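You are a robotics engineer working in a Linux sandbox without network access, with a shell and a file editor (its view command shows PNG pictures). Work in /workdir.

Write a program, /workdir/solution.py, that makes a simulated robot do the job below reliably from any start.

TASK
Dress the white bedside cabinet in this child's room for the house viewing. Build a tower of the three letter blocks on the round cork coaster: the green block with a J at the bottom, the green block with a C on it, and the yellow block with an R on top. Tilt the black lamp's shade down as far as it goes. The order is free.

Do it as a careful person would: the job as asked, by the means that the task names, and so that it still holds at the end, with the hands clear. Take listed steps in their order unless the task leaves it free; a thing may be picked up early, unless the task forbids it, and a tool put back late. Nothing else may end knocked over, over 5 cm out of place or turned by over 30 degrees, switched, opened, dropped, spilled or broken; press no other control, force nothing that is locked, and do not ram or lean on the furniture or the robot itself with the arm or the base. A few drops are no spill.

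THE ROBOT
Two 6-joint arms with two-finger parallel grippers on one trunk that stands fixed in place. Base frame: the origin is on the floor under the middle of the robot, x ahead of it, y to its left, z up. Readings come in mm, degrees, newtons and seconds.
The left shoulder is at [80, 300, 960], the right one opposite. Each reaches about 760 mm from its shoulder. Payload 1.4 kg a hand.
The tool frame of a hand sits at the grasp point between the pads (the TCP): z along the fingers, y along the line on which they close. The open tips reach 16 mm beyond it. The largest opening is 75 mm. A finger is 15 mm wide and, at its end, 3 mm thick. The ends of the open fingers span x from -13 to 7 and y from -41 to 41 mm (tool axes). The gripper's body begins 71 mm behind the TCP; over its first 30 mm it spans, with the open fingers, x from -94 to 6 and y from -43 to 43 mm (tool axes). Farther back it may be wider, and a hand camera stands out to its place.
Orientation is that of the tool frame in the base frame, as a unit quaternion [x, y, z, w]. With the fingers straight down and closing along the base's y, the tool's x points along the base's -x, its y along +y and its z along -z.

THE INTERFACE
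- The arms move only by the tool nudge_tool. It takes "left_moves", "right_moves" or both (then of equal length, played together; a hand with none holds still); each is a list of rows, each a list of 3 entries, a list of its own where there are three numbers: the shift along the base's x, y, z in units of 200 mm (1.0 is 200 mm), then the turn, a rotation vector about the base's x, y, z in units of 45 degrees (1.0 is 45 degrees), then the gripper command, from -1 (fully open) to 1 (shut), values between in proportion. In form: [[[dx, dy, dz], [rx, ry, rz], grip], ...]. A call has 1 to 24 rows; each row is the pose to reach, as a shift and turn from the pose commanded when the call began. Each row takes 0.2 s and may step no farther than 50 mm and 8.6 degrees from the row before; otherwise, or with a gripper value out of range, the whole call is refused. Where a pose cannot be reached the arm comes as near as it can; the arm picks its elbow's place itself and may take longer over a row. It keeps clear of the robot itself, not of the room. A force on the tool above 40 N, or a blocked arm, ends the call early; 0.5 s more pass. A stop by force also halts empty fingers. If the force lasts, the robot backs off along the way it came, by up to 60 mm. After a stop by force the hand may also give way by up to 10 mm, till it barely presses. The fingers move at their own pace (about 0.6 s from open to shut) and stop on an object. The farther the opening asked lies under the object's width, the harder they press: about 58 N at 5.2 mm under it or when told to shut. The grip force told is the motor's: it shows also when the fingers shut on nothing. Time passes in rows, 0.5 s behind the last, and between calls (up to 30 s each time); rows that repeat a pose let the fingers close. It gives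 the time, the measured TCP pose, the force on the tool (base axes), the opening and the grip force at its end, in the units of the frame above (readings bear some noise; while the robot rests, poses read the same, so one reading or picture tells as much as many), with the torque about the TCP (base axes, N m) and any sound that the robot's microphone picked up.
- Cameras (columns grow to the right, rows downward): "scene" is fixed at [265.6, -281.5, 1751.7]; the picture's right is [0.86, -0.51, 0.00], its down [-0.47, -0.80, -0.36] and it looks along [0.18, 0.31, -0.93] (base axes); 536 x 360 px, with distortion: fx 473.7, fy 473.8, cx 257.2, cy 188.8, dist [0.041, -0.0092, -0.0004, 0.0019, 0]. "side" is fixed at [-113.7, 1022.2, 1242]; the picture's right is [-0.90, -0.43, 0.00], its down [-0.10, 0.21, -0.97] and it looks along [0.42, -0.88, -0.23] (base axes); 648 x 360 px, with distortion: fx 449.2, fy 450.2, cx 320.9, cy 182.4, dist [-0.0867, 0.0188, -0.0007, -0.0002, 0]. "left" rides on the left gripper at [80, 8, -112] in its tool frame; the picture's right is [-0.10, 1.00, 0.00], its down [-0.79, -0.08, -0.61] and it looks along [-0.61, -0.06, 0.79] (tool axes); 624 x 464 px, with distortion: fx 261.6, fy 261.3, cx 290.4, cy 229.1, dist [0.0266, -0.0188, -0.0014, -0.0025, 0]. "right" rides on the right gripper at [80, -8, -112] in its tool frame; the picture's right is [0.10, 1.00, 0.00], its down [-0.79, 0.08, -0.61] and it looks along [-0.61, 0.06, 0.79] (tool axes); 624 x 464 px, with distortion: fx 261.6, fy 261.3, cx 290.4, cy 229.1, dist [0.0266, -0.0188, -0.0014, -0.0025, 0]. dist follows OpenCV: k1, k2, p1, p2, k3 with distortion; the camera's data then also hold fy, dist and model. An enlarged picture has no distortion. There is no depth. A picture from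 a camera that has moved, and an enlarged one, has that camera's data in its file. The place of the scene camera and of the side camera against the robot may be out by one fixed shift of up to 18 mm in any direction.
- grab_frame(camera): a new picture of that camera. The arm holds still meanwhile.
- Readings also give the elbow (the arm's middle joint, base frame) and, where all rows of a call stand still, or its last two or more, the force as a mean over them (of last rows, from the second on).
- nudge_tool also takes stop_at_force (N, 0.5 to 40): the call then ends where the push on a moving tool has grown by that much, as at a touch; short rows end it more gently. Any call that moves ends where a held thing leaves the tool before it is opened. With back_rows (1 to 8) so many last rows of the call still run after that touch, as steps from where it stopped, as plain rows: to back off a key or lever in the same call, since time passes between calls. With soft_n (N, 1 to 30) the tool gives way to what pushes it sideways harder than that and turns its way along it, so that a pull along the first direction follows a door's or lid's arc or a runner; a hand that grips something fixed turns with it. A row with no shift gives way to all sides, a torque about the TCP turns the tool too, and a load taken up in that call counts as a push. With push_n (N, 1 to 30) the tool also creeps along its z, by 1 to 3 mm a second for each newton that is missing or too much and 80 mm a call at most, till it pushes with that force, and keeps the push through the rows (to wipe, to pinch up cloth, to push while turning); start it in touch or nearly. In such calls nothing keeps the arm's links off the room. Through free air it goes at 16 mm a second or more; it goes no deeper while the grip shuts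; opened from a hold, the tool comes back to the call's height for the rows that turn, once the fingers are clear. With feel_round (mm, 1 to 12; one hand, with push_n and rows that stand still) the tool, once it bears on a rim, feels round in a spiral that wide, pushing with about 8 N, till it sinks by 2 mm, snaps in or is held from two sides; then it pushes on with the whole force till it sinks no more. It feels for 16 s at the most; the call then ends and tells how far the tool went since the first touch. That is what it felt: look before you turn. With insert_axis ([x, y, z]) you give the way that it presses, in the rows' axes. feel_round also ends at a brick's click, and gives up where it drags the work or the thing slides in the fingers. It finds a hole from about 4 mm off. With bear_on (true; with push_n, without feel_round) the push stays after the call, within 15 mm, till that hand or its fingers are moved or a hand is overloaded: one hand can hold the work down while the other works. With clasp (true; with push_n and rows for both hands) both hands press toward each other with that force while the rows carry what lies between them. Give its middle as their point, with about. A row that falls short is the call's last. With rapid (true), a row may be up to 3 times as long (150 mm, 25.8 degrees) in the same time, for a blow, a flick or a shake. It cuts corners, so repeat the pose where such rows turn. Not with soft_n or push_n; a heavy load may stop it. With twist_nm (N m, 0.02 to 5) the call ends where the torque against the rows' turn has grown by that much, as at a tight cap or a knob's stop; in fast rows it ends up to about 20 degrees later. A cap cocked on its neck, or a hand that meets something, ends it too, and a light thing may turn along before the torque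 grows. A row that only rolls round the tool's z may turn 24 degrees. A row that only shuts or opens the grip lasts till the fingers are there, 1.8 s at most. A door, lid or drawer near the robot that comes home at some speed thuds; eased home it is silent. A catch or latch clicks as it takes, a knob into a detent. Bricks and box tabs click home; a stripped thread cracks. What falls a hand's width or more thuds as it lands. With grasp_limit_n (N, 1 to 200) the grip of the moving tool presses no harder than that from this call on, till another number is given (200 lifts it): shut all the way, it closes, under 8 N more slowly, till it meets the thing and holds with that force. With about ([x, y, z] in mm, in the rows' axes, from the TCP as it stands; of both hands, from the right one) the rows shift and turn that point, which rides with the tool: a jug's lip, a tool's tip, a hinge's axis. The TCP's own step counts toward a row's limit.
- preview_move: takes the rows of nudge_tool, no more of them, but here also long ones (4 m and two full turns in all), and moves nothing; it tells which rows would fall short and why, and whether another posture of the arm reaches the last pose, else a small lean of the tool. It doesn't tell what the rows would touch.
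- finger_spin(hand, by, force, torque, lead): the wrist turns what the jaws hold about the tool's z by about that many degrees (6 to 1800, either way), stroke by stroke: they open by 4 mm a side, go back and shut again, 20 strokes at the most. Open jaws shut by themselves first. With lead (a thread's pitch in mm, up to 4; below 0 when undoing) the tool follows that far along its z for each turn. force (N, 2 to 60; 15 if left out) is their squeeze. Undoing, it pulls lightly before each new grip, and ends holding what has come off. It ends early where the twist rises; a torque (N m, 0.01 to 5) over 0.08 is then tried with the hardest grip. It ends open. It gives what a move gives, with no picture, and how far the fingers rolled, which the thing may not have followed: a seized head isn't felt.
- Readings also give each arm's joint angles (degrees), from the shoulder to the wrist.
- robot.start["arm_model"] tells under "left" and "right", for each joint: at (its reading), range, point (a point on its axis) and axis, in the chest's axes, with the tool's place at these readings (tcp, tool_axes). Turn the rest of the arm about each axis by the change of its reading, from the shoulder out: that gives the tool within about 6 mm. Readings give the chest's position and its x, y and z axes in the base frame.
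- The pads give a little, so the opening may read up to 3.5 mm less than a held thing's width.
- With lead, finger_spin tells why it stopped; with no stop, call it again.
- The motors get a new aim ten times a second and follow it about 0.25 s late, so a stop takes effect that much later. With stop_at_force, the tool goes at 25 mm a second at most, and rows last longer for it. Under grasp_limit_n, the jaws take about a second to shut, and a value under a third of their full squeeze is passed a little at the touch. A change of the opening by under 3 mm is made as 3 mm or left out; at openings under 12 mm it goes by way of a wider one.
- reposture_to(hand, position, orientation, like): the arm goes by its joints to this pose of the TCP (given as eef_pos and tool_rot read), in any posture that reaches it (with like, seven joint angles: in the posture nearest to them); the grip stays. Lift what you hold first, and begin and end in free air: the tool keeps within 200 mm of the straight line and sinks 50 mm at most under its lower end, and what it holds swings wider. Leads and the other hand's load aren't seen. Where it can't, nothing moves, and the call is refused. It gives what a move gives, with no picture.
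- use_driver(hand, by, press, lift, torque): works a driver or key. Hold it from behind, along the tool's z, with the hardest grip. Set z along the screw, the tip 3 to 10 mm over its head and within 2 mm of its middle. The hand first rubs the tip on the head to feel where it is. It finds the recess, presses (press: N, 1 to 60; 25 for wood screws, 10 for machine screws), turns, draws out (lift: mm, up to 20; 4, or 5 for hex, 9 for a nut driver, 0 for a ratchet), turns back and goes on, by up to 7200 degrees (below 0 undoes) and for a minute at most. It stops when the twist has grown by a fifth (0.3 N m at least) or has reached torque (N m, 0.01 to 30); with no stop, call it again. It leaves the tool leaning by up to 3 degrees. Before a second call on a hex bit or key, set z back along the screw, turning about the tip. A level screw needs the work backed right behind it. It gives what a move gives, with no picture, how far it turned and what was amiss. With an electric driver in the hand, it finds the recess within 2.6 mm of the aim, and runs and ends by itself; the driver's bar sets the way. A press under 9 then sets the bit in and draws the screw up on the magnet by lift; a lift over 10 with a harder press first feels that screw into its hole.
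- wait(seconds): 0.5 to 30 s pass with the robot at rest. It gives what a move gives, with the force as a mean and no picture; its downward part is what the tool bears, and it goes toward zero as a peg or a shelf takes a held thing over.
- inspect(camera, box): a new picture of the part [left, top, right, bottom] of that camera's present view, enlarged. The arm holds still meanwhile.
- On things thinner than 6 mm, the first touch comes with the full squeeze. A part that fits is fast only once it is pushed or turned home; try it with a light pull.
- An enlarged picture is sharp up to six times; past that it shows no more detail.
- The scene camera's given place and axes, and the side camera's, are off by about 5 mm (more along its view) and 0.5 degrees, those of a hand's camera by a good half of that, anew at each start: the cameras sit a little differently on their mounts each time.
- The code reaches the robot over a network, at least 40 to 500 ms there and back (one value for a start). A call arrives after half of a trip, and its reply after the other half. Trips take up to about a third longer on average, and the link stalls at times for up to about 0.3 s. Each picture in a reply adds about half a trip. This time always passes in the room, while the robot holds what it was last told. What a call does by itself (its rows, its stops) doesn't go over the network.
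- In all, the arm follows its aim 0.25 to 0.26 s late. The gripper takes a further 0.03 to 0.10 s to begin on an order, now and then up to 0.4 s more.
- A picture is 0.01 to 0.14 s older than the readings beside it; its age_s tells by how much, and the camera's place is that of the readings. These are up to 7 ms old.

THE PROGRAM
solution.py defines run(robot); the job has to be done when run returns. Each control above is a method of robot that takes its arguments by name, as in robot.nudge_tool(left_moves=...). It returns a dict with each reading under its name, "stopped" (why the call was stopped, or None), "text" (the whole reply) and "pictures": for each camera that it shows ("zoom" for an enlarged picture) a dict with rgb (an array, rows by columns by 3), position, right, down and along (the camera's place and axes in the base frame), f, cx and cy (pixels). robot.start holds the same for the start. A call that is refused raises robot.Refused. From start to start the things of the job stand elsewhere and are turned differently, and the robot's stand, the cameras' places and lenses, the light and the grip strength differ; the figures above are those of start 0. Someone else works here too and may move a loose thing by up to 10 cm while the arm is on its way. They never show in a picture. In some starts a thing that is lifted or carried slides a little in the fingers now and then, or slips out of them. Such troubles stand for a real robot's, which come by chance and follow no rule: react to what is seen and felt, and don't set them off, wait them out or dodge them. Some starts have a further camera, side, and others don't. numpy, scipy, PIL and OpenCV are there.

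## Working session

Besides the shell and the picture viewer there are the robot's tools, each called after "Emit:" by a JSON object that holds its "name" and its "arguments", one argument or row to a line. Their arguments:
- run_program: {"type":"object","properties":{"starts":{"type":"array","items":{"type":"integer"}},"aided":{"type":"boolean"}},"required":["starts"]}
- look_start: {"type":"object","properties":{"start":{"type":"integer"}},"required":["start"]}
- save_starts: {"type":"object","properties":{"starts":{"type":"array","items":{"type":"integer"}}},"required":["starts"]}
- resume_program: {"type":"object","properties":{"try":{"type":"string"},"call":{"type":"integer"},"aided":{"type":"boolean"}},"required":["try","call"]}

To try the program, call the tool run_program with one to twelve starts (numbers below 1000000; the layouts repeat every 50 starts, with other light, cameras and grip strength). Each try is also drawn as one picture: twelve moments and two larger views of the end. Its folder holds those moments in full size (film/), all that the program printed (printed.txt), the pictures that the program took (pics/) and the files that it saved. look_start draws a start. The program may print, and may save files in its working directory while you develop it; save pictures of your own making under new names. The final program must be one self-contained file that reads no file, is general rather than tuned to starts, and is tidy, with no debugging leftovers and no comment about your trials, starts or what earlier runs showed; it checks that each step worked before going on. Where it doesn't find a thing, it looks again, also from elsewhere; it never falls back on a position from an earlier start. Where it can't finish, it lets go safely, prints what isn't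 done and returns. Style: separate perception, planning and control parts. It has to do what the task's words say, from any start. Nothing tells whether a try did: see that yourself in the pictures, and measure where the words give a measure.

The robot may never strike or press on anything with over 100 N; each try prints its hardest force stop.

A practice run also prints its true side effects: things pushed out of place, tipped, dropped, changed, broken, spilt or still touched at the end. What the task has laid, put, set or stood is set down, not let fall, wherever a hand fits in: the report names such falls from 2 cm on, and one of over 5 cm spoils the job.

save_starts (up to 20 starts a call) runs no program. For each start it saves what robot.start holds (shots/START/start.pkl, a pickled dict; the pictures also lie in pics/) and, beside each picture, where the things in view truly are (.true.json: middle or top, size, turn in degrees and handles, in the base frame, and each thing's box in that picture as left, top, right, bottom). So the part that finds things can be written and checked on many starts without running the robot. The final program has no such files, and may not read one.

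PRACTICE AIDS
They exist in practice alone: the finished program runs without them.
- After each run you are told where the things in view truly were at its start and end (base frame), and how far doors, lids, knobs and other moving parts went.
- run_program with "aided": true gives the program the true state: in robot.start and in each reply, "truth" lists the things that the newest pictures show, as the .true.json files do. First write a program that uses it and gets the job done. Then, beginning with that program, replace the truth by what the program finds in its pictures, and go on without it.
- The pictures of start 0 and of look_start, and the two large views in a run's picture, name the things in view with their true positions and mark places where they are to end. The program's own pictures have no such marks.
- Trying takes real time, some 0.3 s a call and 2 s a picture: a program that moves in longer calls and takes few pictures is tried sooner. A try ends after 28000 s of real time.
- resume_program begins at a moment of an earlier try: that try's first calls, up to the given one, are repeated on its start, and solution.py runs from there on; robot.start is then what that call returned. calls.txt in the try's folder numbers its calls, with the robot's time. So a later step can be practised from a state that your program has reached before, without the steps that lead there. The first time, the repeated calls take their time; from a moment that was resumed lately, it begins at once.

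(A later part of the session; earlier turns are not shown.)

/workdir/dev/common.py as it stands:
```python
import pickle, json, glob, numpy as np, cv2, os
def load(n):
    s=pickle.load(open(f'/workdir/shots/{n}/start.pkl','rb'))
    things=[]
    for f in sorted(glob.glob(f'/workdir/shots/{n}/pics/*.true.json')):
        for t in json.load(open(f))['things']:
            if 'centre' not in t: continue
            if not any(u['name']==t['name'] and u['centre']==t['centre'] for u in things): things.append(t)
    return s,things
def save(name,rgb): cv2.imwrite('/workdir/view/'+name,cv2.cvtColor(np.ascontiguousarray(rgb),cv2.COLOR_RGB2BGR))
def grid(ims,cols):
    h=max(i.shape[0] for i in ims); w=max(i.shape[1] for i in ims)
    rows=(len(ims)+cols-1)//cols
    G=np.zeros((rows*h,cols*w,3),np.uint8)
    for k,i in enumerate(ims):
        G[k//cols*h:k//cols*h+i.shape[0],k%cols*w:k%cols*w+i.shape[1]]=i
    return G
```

View /workdir/view/z.png

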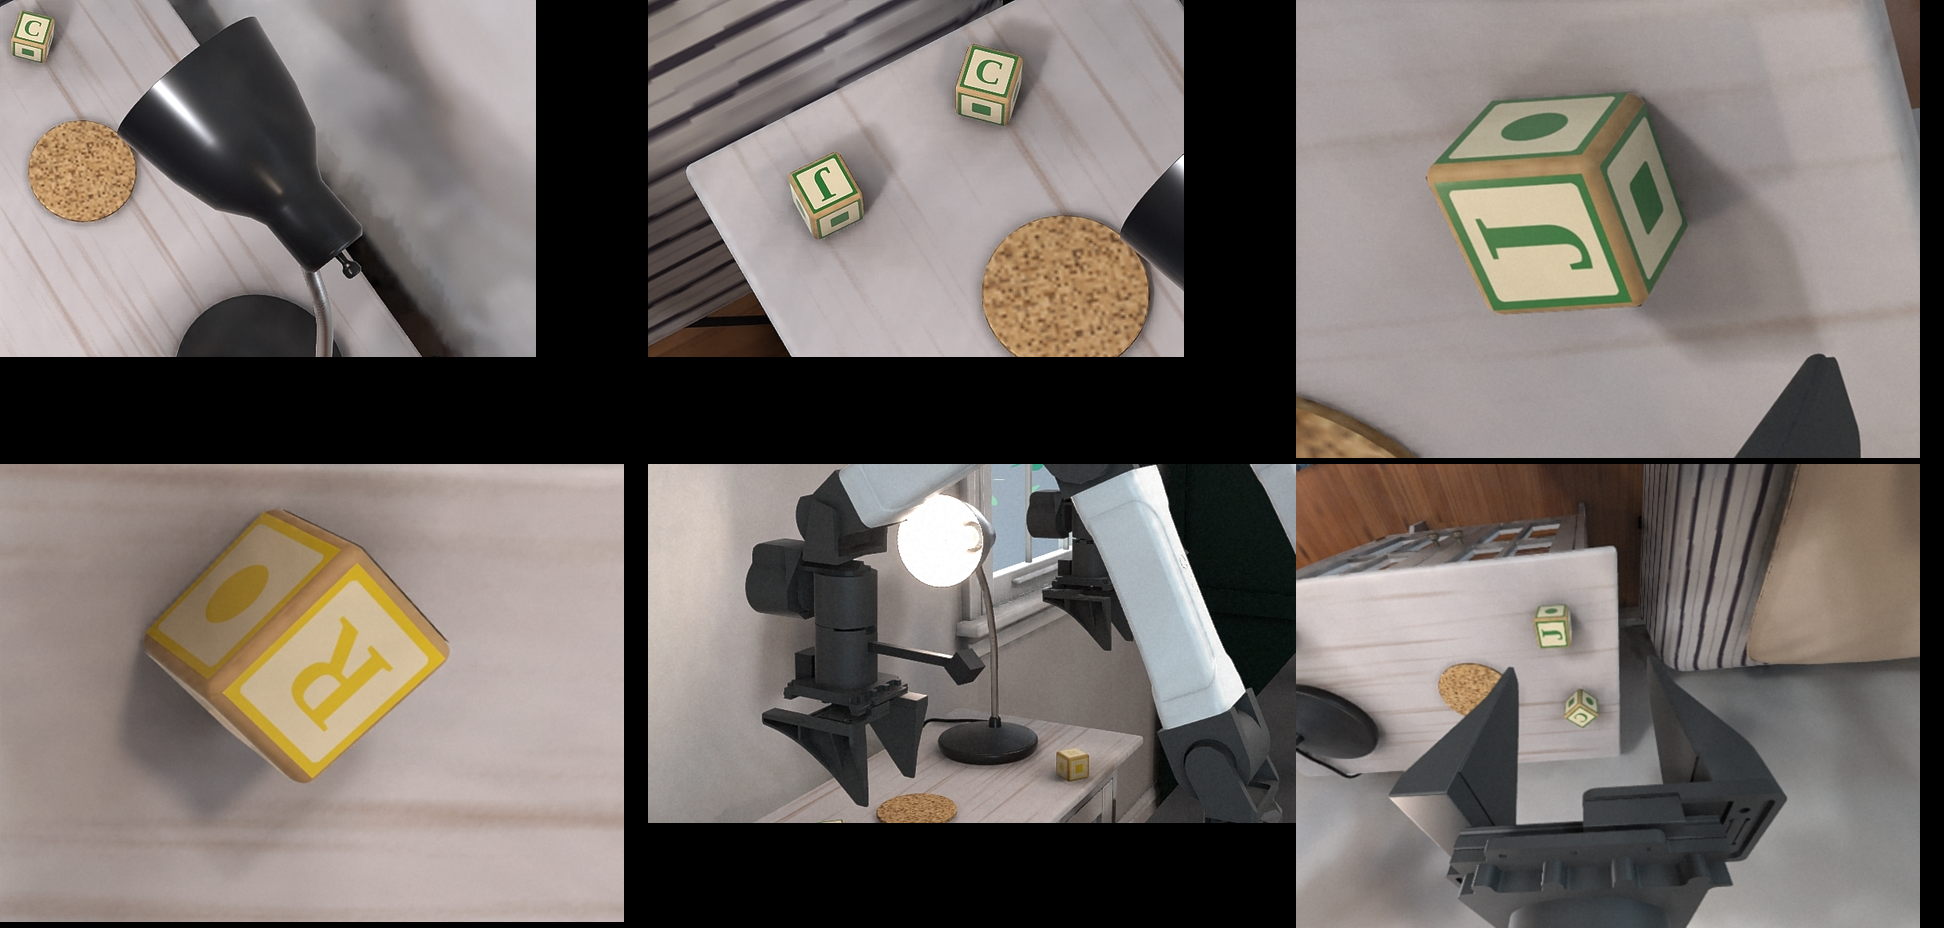

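```bash
cd /workdir; cat > dev/mini.py <<'E'
import numpy as np, pickle
from scipy.spatial.transform import Rotation as Rot
def proj(p,X):
    d=np.asarray(X,float)-p['position']
    z=d@p['along']
    return np.stack([p['cx']+p['f']*(d@p['right'])/z,p['cy']+p['f']*(d@p['down'])/z],-1)
DOWN=np.diag([-1.,1,-1])
def ori(az,tilt,roll=0):
    return Rot.from_euler('z',az,degrees=True).as_matrix()@Rot.from_euler('y',-tilt,degrees=True).as_matrix()@Rot.from_euler('z',roll,degrees=True).as_matrix()@DOWN
class M:
    def __init__(s,robot):
        s.robot=robot; s.r=robot.start; s.log=[]; s.grip={'left':-1,'right':-1}
    def pose(s,h='left'): return np.array(s.r[h+'_eef_pos']),Rot.from_quat(s.r[h+'_tool_rot']).as_matrix()
    def go(s,P,R=None,h='left',grip=None,step=30,**kw):
        p,r=s.pose(h)
        if grip is not None: s.grip[h]=grip
        d=np.array(P,float)-p; w=np.zeros(3) if R is None else Rot.from_matrix(R@r.T).as_rotvec(degrees=True)
        n=int(min(22,max(2,np.ceil(max(np.linalg.norm(d)/step,np.linalg.norm(w)/7)))))
        rows=[[list(d*k/n/200),list(w*k/n/45),s.grip[h]] for k in list(range(1,n+1))+[n,n]]
        s.r=s.robot.nudge_tool(**{h+'_moves':rows},**kw)
        p2,r2=s.pose(h)
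        print('go',np.round(P,1),'err',np.round(p2-P,1),np.round(Rot.from_matrix(r2@(r if R is None else R).T).as_rotvec(degrees=True),1),'F',s.r[h+'_contact_force'],'q',s.r[h+'_joint angles'],'open',s.r[h+'_opening'],s.r['stopped'])
    def zoom(s,cam,X,half,tag=''):
        u=proj(s.robot.start['pictures'][cam],X)
        return s.box(cam,u,half,tag)
    def box(s,cam,u,half,tag=''):
        r=s.robot.inspect(camera=cam,box=[int(u[0]-half),int(u[1]-half),int(u[0]+half),int(u[1]+half)])
        s.log.append((tag,cam,r['pictures']['zoom'],{k:v for k,v in s.r.items() if k!='pictures'})); return r['pictures']['zoom']
    def frame(s,cam,tag=''):
        r=s.robot.grab_frame(camera=cam)
        s.log.append((tag,cam,r['pictures'][cam],{k:v for k,v in s.r.items() if k!='pictures'})); return r['pictures'][cam]
    def save(s): pickle.dump(s.log,open('log.pkl','wb'))
E
cat > solution.py <<'E'
import sys; sys.path.insert(0,'/workdir/dev')
from mini import *
def run(robot):
    m=M(robot)
    P=np.array([380,420,1000.])
    az=np.degrees(np.arctan2(420-1022.2,380+113.7))
    m.go(P,ori(az+90,0)); m.go(P,ori(az+90,0))
    m.zoom('side',P+[20,20,80],85,'fromy'); m.frame('left','open')
    m.go(P,ori(az,0)); m.go(P,ori(az,0))
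    m.zoom('side',P+[20,20,80],85,'fromx')
    m.go(P,ori(az,0),grip=1); m.go(P,ori(az,0))
    m.zoom('side',P+[20,20,80],85,'fromx shut'); m.frame('left','shut')
    m.go(P,ori(az,0),grip=0); m.go(P,ori(az,0)); m.frame('left','half')
    m.zoom('side',[550,-130,1020],45,'shade')
    m.zoom('scene',[550,-100,1040],58,'shade')
    m.zoom('scene',[560,-195,740],45,'base')
    m.save()
E
```

```text
(no output)
```

Emit:
{"name": "run_program", "arguments": {
  "starts": [0]
}}

```text
start 0: the program ran to its end; ended at 21 s after 17 calls; force stops 0; side effects: none; picture: runs/005_start0/film.png
truly, at the start (base frame, mm): letter block middle [434.0, 170.0, 737.0], turned 178.0 degrees; coaster top [529.0, 49.0, 726.0], turned -19.0 degrees; letter block middle [556.0, 186.0, 737.0], turned -46.0 degrees; letter block middle [403.0, -147.0, 737.0], turned -125.0 degrees; lamp shade middle [547.0, -100.0, 1045.0], turned to 33.0 degrees (shut -30.0, open 35.0); desk lamp middle [560.0, -195.0, 871.0], turned -82.0 degrees; lamp switch middle [559.0, -191.0, 1037.0], turned to 90.0 degrees (shut 0.0, open 90.0); coaster middle [529.0, 49.0, 723.0], turned -19.0 degrees
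truly, at the end (base frame, mm): letter block middle [434.0, 170.0, 737.0], turned 178.0 degrees; coaster top [529.0, 49.0, 726.0], turned -19.0 degrees; letter block middle [556.0, 186.0, 737.0], turned -46.0 degrees; letter block middle [403.0, -147.0, 737.0], turned -125.0 degrees; lamp shade middle [547.0, -100.0, 1045.0], turned to 33.0 degrees (shut -30.0, open 35.0); desk lamp middle [560.0, -195.0, 871.0], turned -82.0 degrees; lamp switch middle [559.0, -191.0, 1037.0], turned to 90.0 degrees (shut 0.0, open 90.0); coaster middle [529.0, 49.0, 723.0], turned -19.0 degrees
truly, parts that move: lamp shade turns from -30 (shut) to 35 (open) degrees: 33 at the start, 33 to 33 on the way, 33 at the end; lamp switch turns from 0 (shut) to 90 (open) degrees: 90 at the start, 90 to 90 on the way, 90 at the end
go [ 380.  420. 1000.] err [-0.9  0.6  0.1] [ 0.4 -0.1 -0.6] F [-3.1, -1.7, -1.6] q [-22.6, 25.6, 0.0, 68.5, 85.7, 90.3, 16.2] open 75.0 None
go [ 380.  420. 1000.] err [-0.3 -0.7  0.5] [-0.1 -0.1  0.1] F [-3.1, -2.6, -1.0] q [-22.7, 25.6, 0.0, 68.5, 85.8, 89.9, 16.8] open 75.0 None
go [ 380.  420. 1000.] err [ 1.6  0.8 -3.5] [0.  0.6 1.1] F [5.0, 1.8, 2.2] q [-14.0, 20.6, 0.0, 76.4, 83.5, 90.1, -63.4] open 75.0 None
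go [ 380.  420. 1000.] err [ 1.1  0.9 -0.3] [0.  0.1 0.1] F [3.8, 1.6, 1.3] q [-13.9, 19.8, 0.0, 76.7, 83.5, 90.1, -64.5] open 75.0 None
go [ 380.  420. 1000.] err [-0.6 -0.3  0.7] [ 0.   0.  -0.3] F [3.0, 0.3, 0.1] q [-13.8, 19.3, 0.0, 77.2, 83.5, 90.0, -64.8] open 0.0 None
go [ 380.  420. 1000.] err [-0.6 -0.3  0.7] [ 0.   0.  -0.3] F [3.8, 1.2, 0.6] q [-13.8, 19.3, 0.0, 77.2, 83.5, 90.0, -64.8] open 0.0 None
go [ 380.  420. 1000.] err [-1.5 -0.7  0.8] [ 0.   0.1 -0.3] F [-3.0, 1.2, -2.2] q [-13.8, 19.2, 0.0, 77.4, 83.5, 90.0, -64.8] open 38.1 None
go [ 380.  420. 1000.] err [-0.4 -0.5  1.5] [ 0.1 -0.3  0.1] F [-0.9, -0.2, -0.3] q [-13.8, 19.2, 0.0, 77.2, 83.3, 90.1, -64.3] open 38.1 None
```

```bash
cd /workdir/dev; python3 -c "
from common import *
from mini import *
L=pickle.load(open('../runs/005_start0/log.pkl','rb'))
ims=[]
for tag,cam,p,r in L:
    if tag.startswith('from'):
        im=cv2.resize(p['rgb'],None,fx=2,fy=2,interpolation=cv2.INTER_CUBIC)
        im=(255*(im/255.)**0.6).astype(np.uint8)
        P=np.array(r['left_eef_pos']); R=Rot.from_quat(r['left_tool_rot']).as_matrix()
        for a in range(-160,121,20):
          for z in range(-280,21,20):
            X=P+R@([a,0,z] if tag=='fromy' else [-44,a+20,z])
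            u=proj(p,X)*2+.5; cv2.circle(im,(int(u[0]),int(u[1])),2 if (a if tag=='fromy' else a+20)%100 or z%100 else 4,(255,0,0),-1)
        ims.append(im[:,330:980])
save('z.png',grid(ims,3))
"
```

```text
(no output)
```

View /workdir/view/z.png

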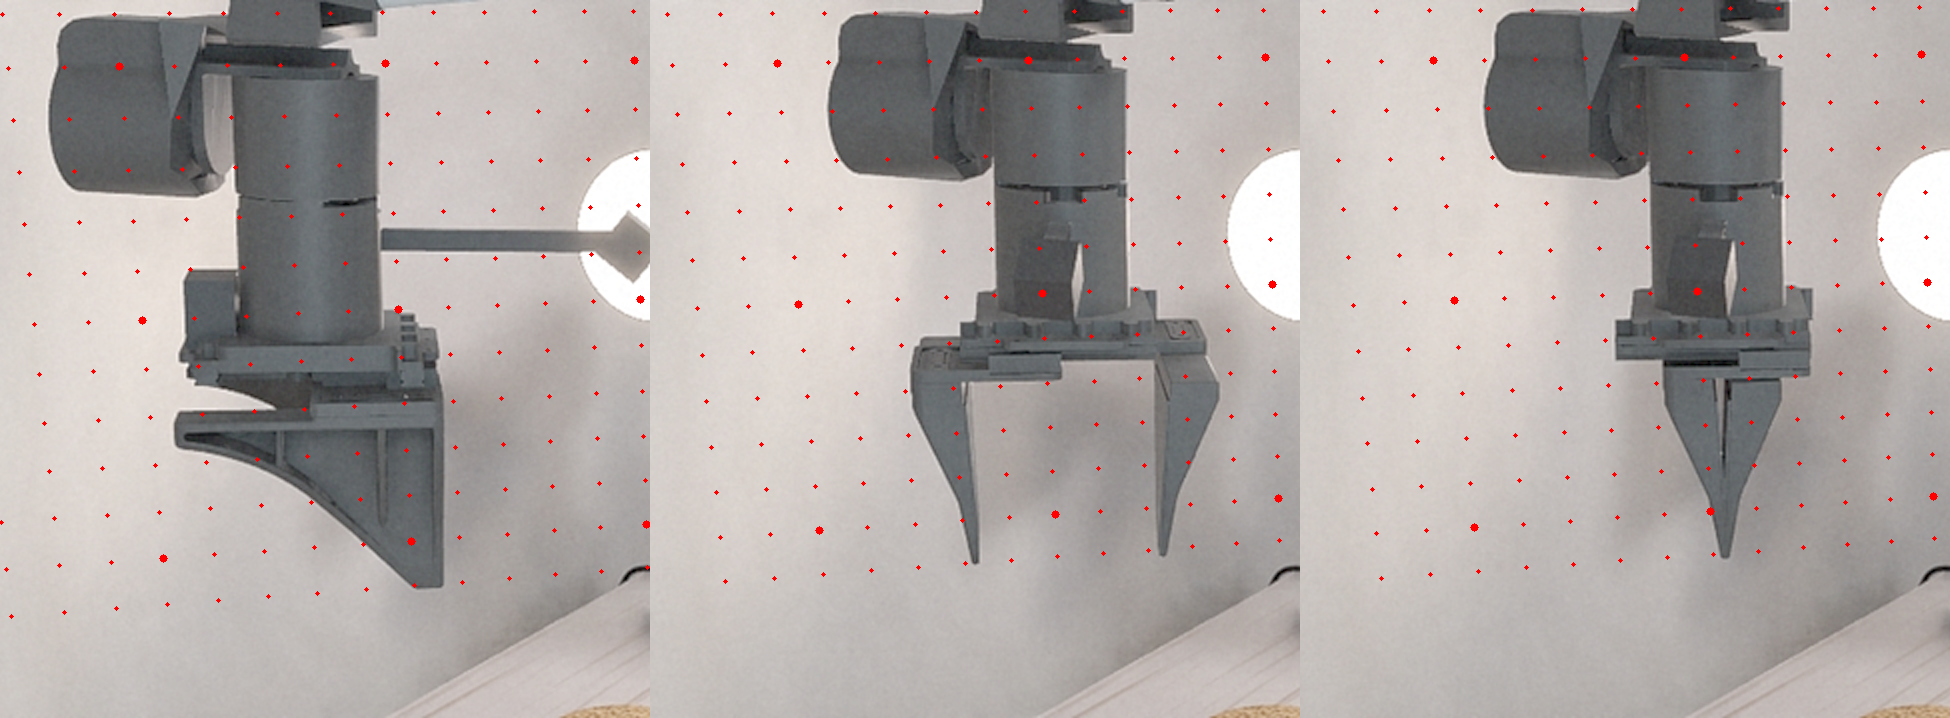

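```bash
cd /workdir/dev; python3 -c "
from common import *
from mini import *
L=pickle.load(open('../runs/005_start0/log.pkl','rb'))
ims=[]
ax=np.array([-0.139,0.986,0.09]); h=np.array([.99,.139,0]); up=np.cross(h,ax)
o=np.array([558,-180,1038.])
for tag,cam,p,r in L:
    if tag in('shade','base'):
        im=cv2.resize(p['rgb'],None,fx=1.5,fy=1.5,interpolation=cv2.INTER_CUBIC)
        im=(255*(im/255.)**0.7).astype(np.uint8)
        if tag=='shade' and cam=='scene':
          v=o-p['position']; w=np.cross(ax,v); w/=np.linalg.norm(w)
          for a in range(-20,201,10):
            for z in range(-70,71,10):
              u=proj(p,o+a*ax+z*w)*1.5+.25; cv2.circle(im,(int(u[0]),int(u[1])),1 if a%50 or z%50 else 3,(255,0,0),-1)
        ims.append(im)
save('z.png',grid(ims,3)[:,200:])
"
```

```text
(no output)
```

View /workdir/view/z.png

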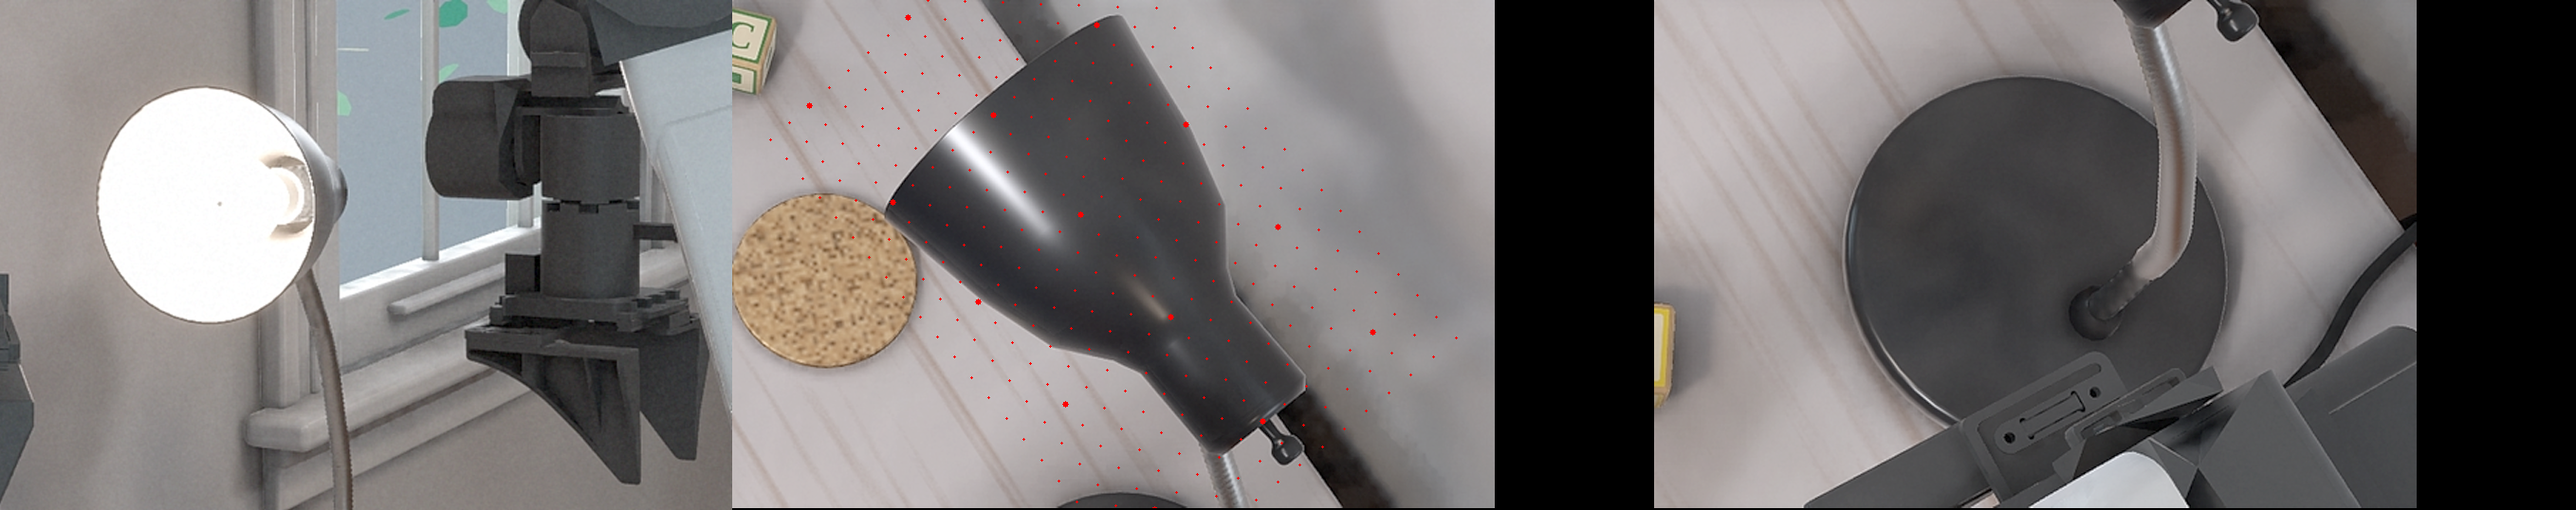

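```bash
cd /workdir/dev; cat > t1.py <<'E'
from common import *
from mini import *
def dproj(p,X):
    d=np.asarray(X,float)-p['position']; z=d@p['along']; x=d@p['right']/z; y=d@p['down']/z
    k1,k2,p1,p2,k3=p.get('dist',[0]*5); r2=x*x+y*y; g=1+k1*r2+k2*r2*r2
    return np.stack([p['cx']+p['f']*(x*g+2*p1*x*y+p2*(r2+2*x*x)),p['cy']+p.get('fy',p['f'])*(y*g+p1*(r2+2*y*y)+2*p2*x*y)],-1)
ims=[]
for n in (1,9,25):
    s,T=load(n); p=s['pictures']['scene']
    l=[t for t in T if t['name']=='desk lamp'][0]['centre']
    xs=np.arange(-260,260,1.); ys=np.arange(-260,520,1.)
    X=np.stack(np.broadcast_arrays(l[0]-xs[:,None],l[1]+ys[::-1][None],720.),-1)
    u=dproj(p,X).astype(np.float32)
    im=cv2.remap(p['rgb'],u[...,0],u[...,1],cv2.INTER_CUBIC)
    for a in range(10,520,50):
        for b in range(20,780,50): cv2.circle(im,(b,a),1 if (a-260)or(b-520) else 4,(255,0,0),-1)
    for t in T:
        if t['name'] in('letter block','coaster'): cv2.circle(im,(int(520-(t['centre'][1]-l[1])),int(260-(t['centre'][0]-l[0]))),2,(0,0,255),-1)
    ims.append(im)
save('z.png',cv2.resize(grid(ims,3),None,fx=.8,fy=.8))
E
python3 t1.py
```

```text
(no output)
```

View /workdir/view/z.png

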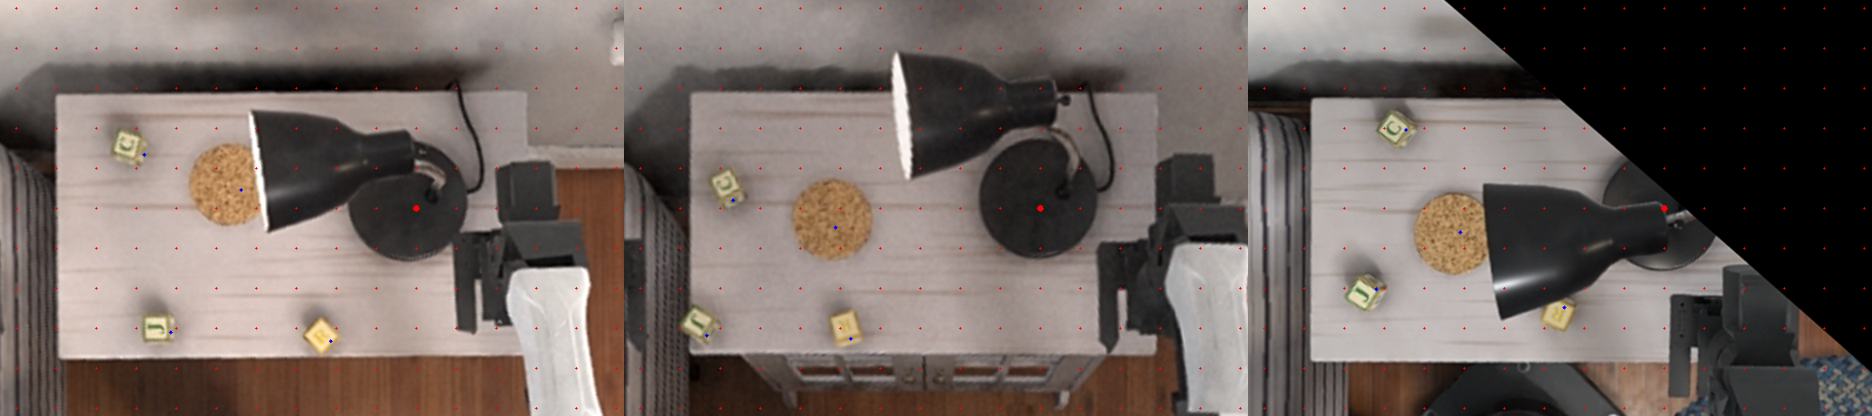

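```bash
cd /workdir
cat > dev/p1_head.py <<'E'
"""Builds the J-C-R block tower on the cork coaster and tilts the lamp's shade down.

Parts: models of the things, perception, planning, control, and the job itself.
Lengths are in mm and angles in degrees; places are in the robot's base frame.
"""
from dataclasses import dataclass, field, replace

import cv2
import numpy as np
from scipy.ndimage import gaussian_filter1d, map_coordinates
from scipy.optimize import least_squares
from scipy.spatial.transform import Rotation

UP = np.array([0.0, 0.0, 1.0])


def unit(v):
    return v / np.maximum(np.linalg.norm(v, axis=-1, keepdims=True), 1e-9)


def heading(azimuth):
    """The level unit vector at an azimuth."""
    a = np.radians(azimuth)
    return np.stack([np.cos(a), np.sin(a), np.zeros_like(a)], -1)


def azimuth_of(v):
    return np.degrees(np.arctan2(v[..., 1], v[..., 0]))


def wrap(angle, period=360.0):
    return (angle + period / 2) % period - period / 2


def turn(vector):
    """The rotation matrix of a rotation vector."""
    return Rotation.from_rotvec(vector, degrees=True).as_matrix()


def turn_vector(matrix):
    return Rotation.from_matrix(matrix).as_rotvec(degrees=True)


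def level_distance(a, b):
    return float(np.linalg.norm((a - b)[:2]))


# ======================================================================================
# Models of the things
# ======================================================================================

TOWER = ("J", "C", "R")
COLOUR = {"J": "green", "C": "green", "R": "yellow"}
BLOCK = 34.0
COASTER_RADIUS, COASTER_HEIGHT = 50.0, 6.0


@dataclass
class Cube:
    """A block: its middle, and its axes as the columns of a matrix."""
    centre: np.ndarray
    axes: np.ndarray

    @classmethod
    def upright(cls, centre, yaw):
        return cls(np.asarray(centre, float), turn(UP * yaw))

    def squared_to(self, axes):
        """The same cube, its axes renamed so that they lie nearest to the given ones."""
        options = self.axes @ Rotation.create_group("O").as_matrix()
        return Cube(self.centre, options[np.argmax(np.einsum("nij,ij->n", options, axes))])

    @property
    def yaw(self):
        return float(azimuth_of(self.squared_to(np.eye(3)).axes[:, 0]))

    @property
    def lean(self):
        return float(np.degrees(np.arccos(min(1.0, np.abs(self.axes[2]).max()))))

    def corners(self):
        signs = np.array([[x, y, z] for x in (-1, 1) for y in (-1, 1) for z in (-1, 1)])
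        return self.centre + signs @ self.axes.T * BLOCK / 2

    def distance(self, points):
        over = np.abs((points - self.centre) @ self.axes) - BLOCK / 2
        return np.linalg.norm(np.maximum(over, 0), axis=-1) + np.minimum(over.max(-1), 0)


def round_distance(radial, axial):
    """Distance to a round body from how far a point lies beyond its side and its ends."""
    outside = np.hypot(np.maximum(radial, 0), np.maximum(axial, 0))
    return outside + np.minimum(np.maximum(radial, axial), 0)


@dataclass
class Lamp:
    """The lamp: the middle of its foot, where the shade points, and the shade's elevation."""
    foot: np.ndarray
    azimuth: float
    elevation: float

    FOOT_RADIUS, FOOT_HEIGHT = 74.0, 22.0
    HINGE = (45.4, 297.0)  # ahead of the foot's middle, and above it
    STEM = ((-32, 20), (-32, 130), (-24, 195), (-2, 250), (45, 297))
    STEM_RADIUS = 12.0
    AXIS_OVER_HINGE = 23.6
    PROFILE = np.array([(-28, 22), (22, 23.5), (28, 27), (44, 41), (72, 49), (100, 54), (125, 57)])
    SWITCH_END = -48.0

    @property
    def hinge(self):
        return self.foot + self.HINGE[0] * heading(self.azimuth) + self.HINGE[1] * UP

    def shade_axes(self):
        """Rows: along the shade towards its mouth, sideways, and up from its axis."""
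        ahead, e = heading(self.azimuth), np.radians(self.elevation)
        along = np.cos(e) * ahead + np.sin(e) * UP
        side = np.cross(UP, ahead)
        return np.array([along, side, np.cross(along, side)])

    def on_shade(self, local):
        """Points given in the shade's axes, from its axis above the hinge."""
        return self.hinge + (np.asarray(local) + UP * self.AXIS_OVER_HINGE) @ self.shade_axes()

    def shade_distance(self, points):
        local = (points - self.on_shade(np.zeros(3))) @ self.shade_axes().T
        along, radius = local[..., 0], np.hypot(local[..., 1], local[..., 2])
        return round_distance(radius - np.interp(along, *self.PROFILE.T),
                              np.maximum(along - self.PROFILE[-1, 0], self.SWITCH_END - along))

    def stand_distance(self, points):
        d = points - self.foot
        foot = round_distance(np.hypot(d[..., 0], d[..., 1]) - self.FOOT_RADIUS,
                              d[..., 2] - self.FOOT_HEIGHT)
        ahead, height = np.array(self.STEM, float).T
        off_stem = d - np.interp(d[..., 2], height, ahead)[..., None] * heading(self.azimuth)
        stem = round_distance(np.hypot(off_stem[..., 0], off_stem[..., 1]) - self.STEM_RADIUS,
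                              d[..., 2] - height[-1])
        return np.minimum(foot, stem)


E
cat > dev/p3_plan.py <<'E'
# ======================================================================================
# Planning
# ======================================================================================
# A pose of the hand is [x, y, z, azimuth, tilt]. The fingers always close along a level
# line; they point straight down at tilt 0 and level along the azimuth at tilt 90.

FULL_OPENING = 75.0
LAMP_MARGIN, BLOCK_MARGIN, TOP_MARGIN, LOAD_MARGIN = 16.0, 6.0, 3.0, 10.0


def tool_axes(pose):
    """The tool's axes, as columns, at one pose or at many."""
    ahead, tilt = heading(pose[..., 3]), np.radians(pose[..., 4])[..., None]
    x = -np.cos(tilt) * ahead - np.sin(tilt) * UP
    z = np.sin(tilt) * ahead - np.cos(tilt) * UP
    return np.stack([x, np.cross(z, x), z], -1)


def shifted(pose, shift):
    return pose + np.append(shift, (0.0, 0.0))


def hand_balls(opening):
    """The gripper and its camera as balls: rows of x, y, z (tool axes) and radius."""
    balls = [(87, 9, -121, 19), (58, 9, -125, 8), (34, 9, -125, 8), (10, 9, -125, 8),
             (-78, 0, -104, 17)]
    balls += [(-44, 0, z, 31) for z in (-110, -135, -160, -180)]
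    balls += [(x, y, -81, 15) for x in (-80, -55, -30, -6) for y in (-31, 0, 31)]
    for z, back, thick, count in ((14, -8, 4, 2), (2, -17, 6, 3), (-12, -31, 9, 3),
                                  (-26, -48, 14, 4), (-42, -76, 20, 4), (-60, -92, 24, 5)):
        for x in np.linspace(back + thick / 2, 7 - thick / 2, count):
            balls += [(x, side * (opening + thick) / 2, z, thick / 2) for side in (-1, 1)]
    return np.array(balls, float)


class Arm:
    """Closed-form kinematics of one arm, measured off the robot's own arm model."""

    JOINTS = [0, 1, 3, 4, 5, 6]

    def __init__(self, start, side):
        model, chest = start["arm_model"][side], np.array(start["chest position"])
        point = np.array(model["point"])[self.JOINTS] + chest
        axis = np.array(model["axis"])[self.JOINTS]
        tcp, axes = np.array(model["tcp"]) + chest, np.array(model["tool_axes"]).T
        wrist = point[4] + axis[4] * ((point[5] - point[4]) @ axis[4])
        self.pillar = np.append(point[0, :2], point[1, 2])
        self.shoulder_out = level_distance(point[1], point[0])
        self.upper, self.fore, self.link = np.linalg.norm(
            [point[2] - point[1], point[3] - point[2], wrist - point[3]], axis=1)
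        self.wrist_in_tool = (wrist - tcp) @ axes
        angles, _, parts = self.solve(tcp, axes)
        own_axes = np.array([UP] + [parts["normal"]] * 3 + [parts["motor"], axes[:, 2]])
        sign = np.sign(np.sum(axis * own_axes, axis=1))[:, None]
        room = np.array(model["range"])[self.JOINTS] - np.array(model["at"])[self.JOINTS, None]
        self.limits = np.sort(angles[:, None] + sign * room, axis=1)

    def solve(self, tcp, axes):
        """Joint angles, the reach to spare (mm) and the places of the arm's parts."""
        x, z = axes[..., 0], axes[..., 2]
        wrist = tcp + axes @ self.wrist_in_tool
        pan = azimuth_of(wrist - self.pillar)
        out, normal = heading(pan), heading(pan + 90)
        sideways = np.sum(z * normal, -1)
        link = unit(z - sideways[..., None] * normal)
        motor = np.cross(link, normal)
        knuckle = wrist - self.link * link
        shoulder = self.pillar + self.shoulder_out * out
        span = np.linalg.norm(knuckle - shoulder, axis=-1)

        def pitch(v):
            return np.degrees(np.arctan2(np.sum(v * out, -1), v[..., 2]))

        cosine = (self.upper ** 2 + span ** 2 - self.fore ** 2) / (2 * self.upper * span)
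        upper = pitch(knuckle - shoulder) - np.degrees(np.arccos(np.clip(cosine, -1, 1)))
        lean = np.radians(upper)[..., None]
        elbow = shoulder + self.upper * (np.sin(lean) * out + np.cos(lean) * UP)
        fore = pitch(knuckle - elbow)
        roll = np.arctan2(np.sum(np.cross(x, motor) * z, -1), -np.sum(x * motor, -1))
        angles = np.stack([pan, upper, wrap(fore - upper), wrap(pitch(link) - fore),
                           np.degrees(np.arcsin(np.clip(sideways, -1, 1))), np.degrees(roll)], -1)
        parts = dict(normal=normal, motor=motor, link=link, wrist=wrist, knuckle=knuckle,
                     elbow=elbow)
        return angles, self.upper + self.fore - span, parts

    def posture(self, poses, opening):
        """For many poses: the room left in reach and joints, and arm and hand as balls."""
        tcp, axes = poses[:, :3], tool_axes(poses)
        angles, spare, p = self.solve(tcp, axes)
        to_limit = np.minimum(angles - self.limits[:, 0], self.limits[:, 1] - angles).min(-1)
        room = np.minimum(spare - 6.0, 2.0 * (to_limit - 7.0))
        forearm = p["elbow"] - p["knuckle"]
        forearm = forearm + 50 * np.cross(p["normal"], unit(forearm))
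        links = [p["wrist"] + 55 * p["motor"], p["wrist"] + 74 * p["motor"],
                 p["wrist"] + 70 * p["motor"] - 16 * p["link"], p["wrist"] - 45 * p["link"]]
        links += [p["knuckle"] + share * forearm for share in (0, 0.2, 0.4, 0.6, 0.8)]
        hand = hand_balls(opening)
        centres = np.concatenate([tcp[:, None] + np.einsum("nij,kj->nki", axes, hand[:, :3]),
                                  np.stack(links, 1)], 1)
        return room, centres, np.append(hand[:, 3], np.full(len(links), 38.0))


@dataclass
class Obstacles:
    """What the arm has to keep clear of."""
    top: float
    wall: float
    coaster: np.ndarray
    lamp: Lamp
    cubes: list
    with_shade: bool = True

    def clearance(self, points, radii):
        """The least gap beyond the margins, over the last axis of the points."""
        on_coaster = np.linalg.norm((points - self.coaster)[..., :2], axis=-1) < COASTER_RADIUS + 8
        gap = points[..., 2] - self.top - COASTER_HEIGHT * on_coaster - TOP_MARGIN
        gap = np.minimum(gap, self.wall - points[..., 0])
        gap = np.minimum(gap, self.lamp.stand_distance(points) - LAMP_MARGIN)
        if self.with_shade:
            gap = np.minimum(gap, self.lamp.shade_distance(points) - LAMP_MARGIN)
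        for cube in self.cubes:
            gap = np.minimum(gap, cube.distance(points) - BLOCK_MARGIN)
        return (gap - radii).min(-1)


def slack(arm, obstacles, poses, opening):
    """How far each pose is from being out of reach or too near to something; below 0 it is."""
    room, centres, radii = arm.posture(np.atleast_2d(poses), opening)
    return np.minimum(room, obstacles.clearance(centres, radii))


E
cat > dev/t2.py <<'E'
from common import *
exec(open('p1_head.py').read()+open('p3_plan.py').read())
def truth_world(T):
    g=lambda nm:[t for t in T if t['name']==nm]
    l=g('desk lamp')[0]; c=g('coaster')[0]
    lamp=Lamp(np.array(l['centre'][:2]+[720.]),l['yaw']+180,5.2)
    B=[Cube.upright(b['centre'],b['yaw']) for b in g('letter block')]
    return lamp,np.array(c['centre'][:2]+[726.]),B
if __name__=='__main__':
  for n in range(50):
    s,T=load(n); arm=Arm(s,'left')
    if n==0: print(vars(arm))
    lamp,co,B=truth_world(T)
    wall=max([lamp.foot[0]+74,co[0]+50]+[b.centre[0]+17 for b in B])+25
    out=f'{n:2d} '
    tilts=np.arange(0,56,5.)
    for k,b in enumerate(B):
        ob=Obstacles(720,wall,co,lamp,B[k+1:]+[Cube.upright(co+UP*(17+34*j),0) for j in range(k)])
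        pk=[]
        for t in tilts:
            P=np.array([[*(b.centre+UP*7),wrap(b.yaw+90*q),t] for q in range(4)])
            pk.append(np.minimum(slack(arm,ob,P,60),slack(arm,ob,shifted(P,UP*35),60)).max())
        ob.cubes=B[k+1:]
        pl=[]
        for t in tilts:
            P=np.array([[*(co+UP*(24+34*k)),a,t] for a in range(-150,100,5)])
            pl.append(np.minimum(slack(arm,ob,P,55),slack(arm,ob,shifted(P,UP*15),55)).max())
        pk=np.array(pk);pl=np.array(pl)
        out+='JCR'[k]+' '+''.join('#' if a>=0 and b>=0 else 'p' if a>=0 else 'l' if b>=0 else '.' for a,b in zip(pk,pl))+f' {pk.max():4.0f} {pl.max():4.0f} | '
    print(out)
E
cd dev; python3 t2.py
```

```text
{'pillar': array([ 59.9, 299.9, 960. ]), 'shoulder_out': 20.000249998437525, 'upper': np.float64(264.03583090179256), 'fore': np.float64(252.19756144737002), 'link': np.float64(74.04084480022769), 'wrist_in_tool': array([-4.40030158e+01, -5.13048352e-03, -1.66230641e+02]), 'limits': array([[-173.00048953,  147.99951047],
       [ -87.98435614,  118.01564386],
       [ -11.77302555,  161.22697445],
       [ -74.23835313,  101.76164687],
       [ -87.99869707,   88.00130293],
       [-118.00485759,  117.99514241]])}
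 0 J ##p#########    6    6 | C ll..########    6   40 | R l...p#######    6   68 | 
 1 J pppppp######    6    6 | C ......lll###    6   40 | R pppppp######    6   40 | 
 2 J ppppp#######    6    6 | C ......llll##    0   40 | R .pppppp#####    6   31 | 
 3 J pppppp######    6    6 | C .......ll###    6   40 | R ppppppppp###    6   24 | 
 4 J ll##########    6    6 | C ##l#########    6   40 | R ll.llll#####    6   74 | 
 5 J ############    6    6 | C ll...llllll#    0   40 | R l#ppp#######    6   74 | 
 6 J ppppppp#####    6    6 | C .....ppp####    6   40 | R ....pppp####    6   35 | 
 7 J #pppp#######    6    6 | C .....pp#####    6   40 | R pppppppp####    6   33 | 
 8 J ############    6    6 | C lll.l#######    6   40 | R lll.lll#####    6   74 | 
 9 J ppppp#######    6    6 | C .....#######    6   40 | R ppppp#######    6   72 | 
10 J ############    6    6 | C llllllllll##    6   40 | R llllllll####    6   74 | 
11 J ##pp########    6    6 | C #pppp#######    6   40 | R ppppp#######    6   74 | 
12 J ....ppp#####    6    6 | C .......lllll  -19   40 | R ...pppp#####    6   45 | 
13 J l###########    6    6 | C lllllllllll#    0   40 | R llll########    6   74 | 
14 J pppppp######    6    6 | C ......lllll#    0   40 | R pp.pppp#####    6   49 | 
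15 J ############    6    6 | C llllllllllll   -1   40 | R llllllll####    6   74 | 
16 J ppppp#######    6    6 | C .....llllll#    0   40 | R .....lllllll   -4   74 | 
17 J ############    6    6 | C llllllllll##    0   40 | R ############    6   74 | 
18 J ############    6    6 | C lll.l#######    6   40 | R ll.pp#######    6   59 | 
19 J ppppp#######    6    6 | C ......lll###    6   40 | R .....p######    6   61 | 
20 J pppppppp####    6    6 | C .....ppp####    6   40 | R p..ppppp####    6   30 | 
21 J ppppp#######    6    6 | C ......ll####    6   40 | R pppppp######    6   52 | 
22 J ############    6    6 | C ##pp########    6   40 | R l..p########    6   74 | 
23 J ppppppp#####    6    6 | C ........l###    6   40 | R .ppppppp####    6   23 | 
24 J lll#########    6    6 | C lll.lllllll#    0   40 | R ###p########    6   74 | 
25 J pppp########    6    6 | C ....llllll##    0   40 | R ....########    6   74 | 
26 J ############    6    6 | C lll.l#######    6   40 | R lllp########    6   74 | 
27 J pppppppp####    6    6 | C ........ll##    3   40 | R ........p###    6   28 | 
28 J pppppppp####    6    6 | C ........l###    6   40 | R ......ppp###    6   47 | 
29 J ppppp#######    6    6 | C ......llll##    5   40 | R ......ll####    6   41 | 
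30 J .ppp########    6    6 | C .....lllll##    6   40 | R .....lll####    6   71 | 
31 J ppppp#######    6    6 | C ......######    6   40 | R ......######    6   60 | 
32 J pppppp######    6    6 | C .......ll###    6   40 | R pppppppp####    6   33 | 
33 J pppp########    6    6 | C ....llllllll   -3   40 | R pppp########    6   74 | 
34 J ...ppppp####    6    6 | C .........ll#    0   40 | R .......pp###    6   31 | 
35 J #ppp########    6    6 | C ....llll####    6   40 | R pppp########    6   61 | 
36 J lll#########    6    6 | C llllllllllll  -30   40 | R ll.l########    6   74 | 
37 J ppppp#######    6    6 | C ......l#####    6   40 | R pppppp######    6   39 | 
38 J pppppppp####    6    6 | C ........lll#    0   40 | R .....pppp###    6   28 | 
39 J ############    6    6 | C llllllllllll   -3   40 | R llllllll####    6   74 | 
40 J ############    6    6 | C llllllllllll   -7   40 | R l###########    6   74 | 
41 J ############    6    6 | C ..llllllll##    2   40 | R ppp#########    6   60 | 
42 J ##p#########    6    6 | C l...llll####    6   40 | R ppppp#######    6   48 | 
43 J pppppp######    6    6 | C ........ll##    5   40 | R ...ppppp####    6   31 | 
44 J pppppp######    6    6 | C p...ppp#####    6   40 | R ...ppppp####    6   33 | 
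45 J ...ppp######    6    6 | C ......llll##    1   40 | R ......l#####    6   50 | 
46 J ppppppppp###    6    6 | C .........p##    6   28 | R ......pppp##    6   24 | 
47 J ############    6    6 | C lllll#######    6   40 | R ############    6   74 | 
48 J ppppp#######    6    6 | C ......######    6   40 | R p..ppp######    6   52 | 
49 J ############    6    6 | C llllllll####    6   40 | R ############    6   74 | 
```

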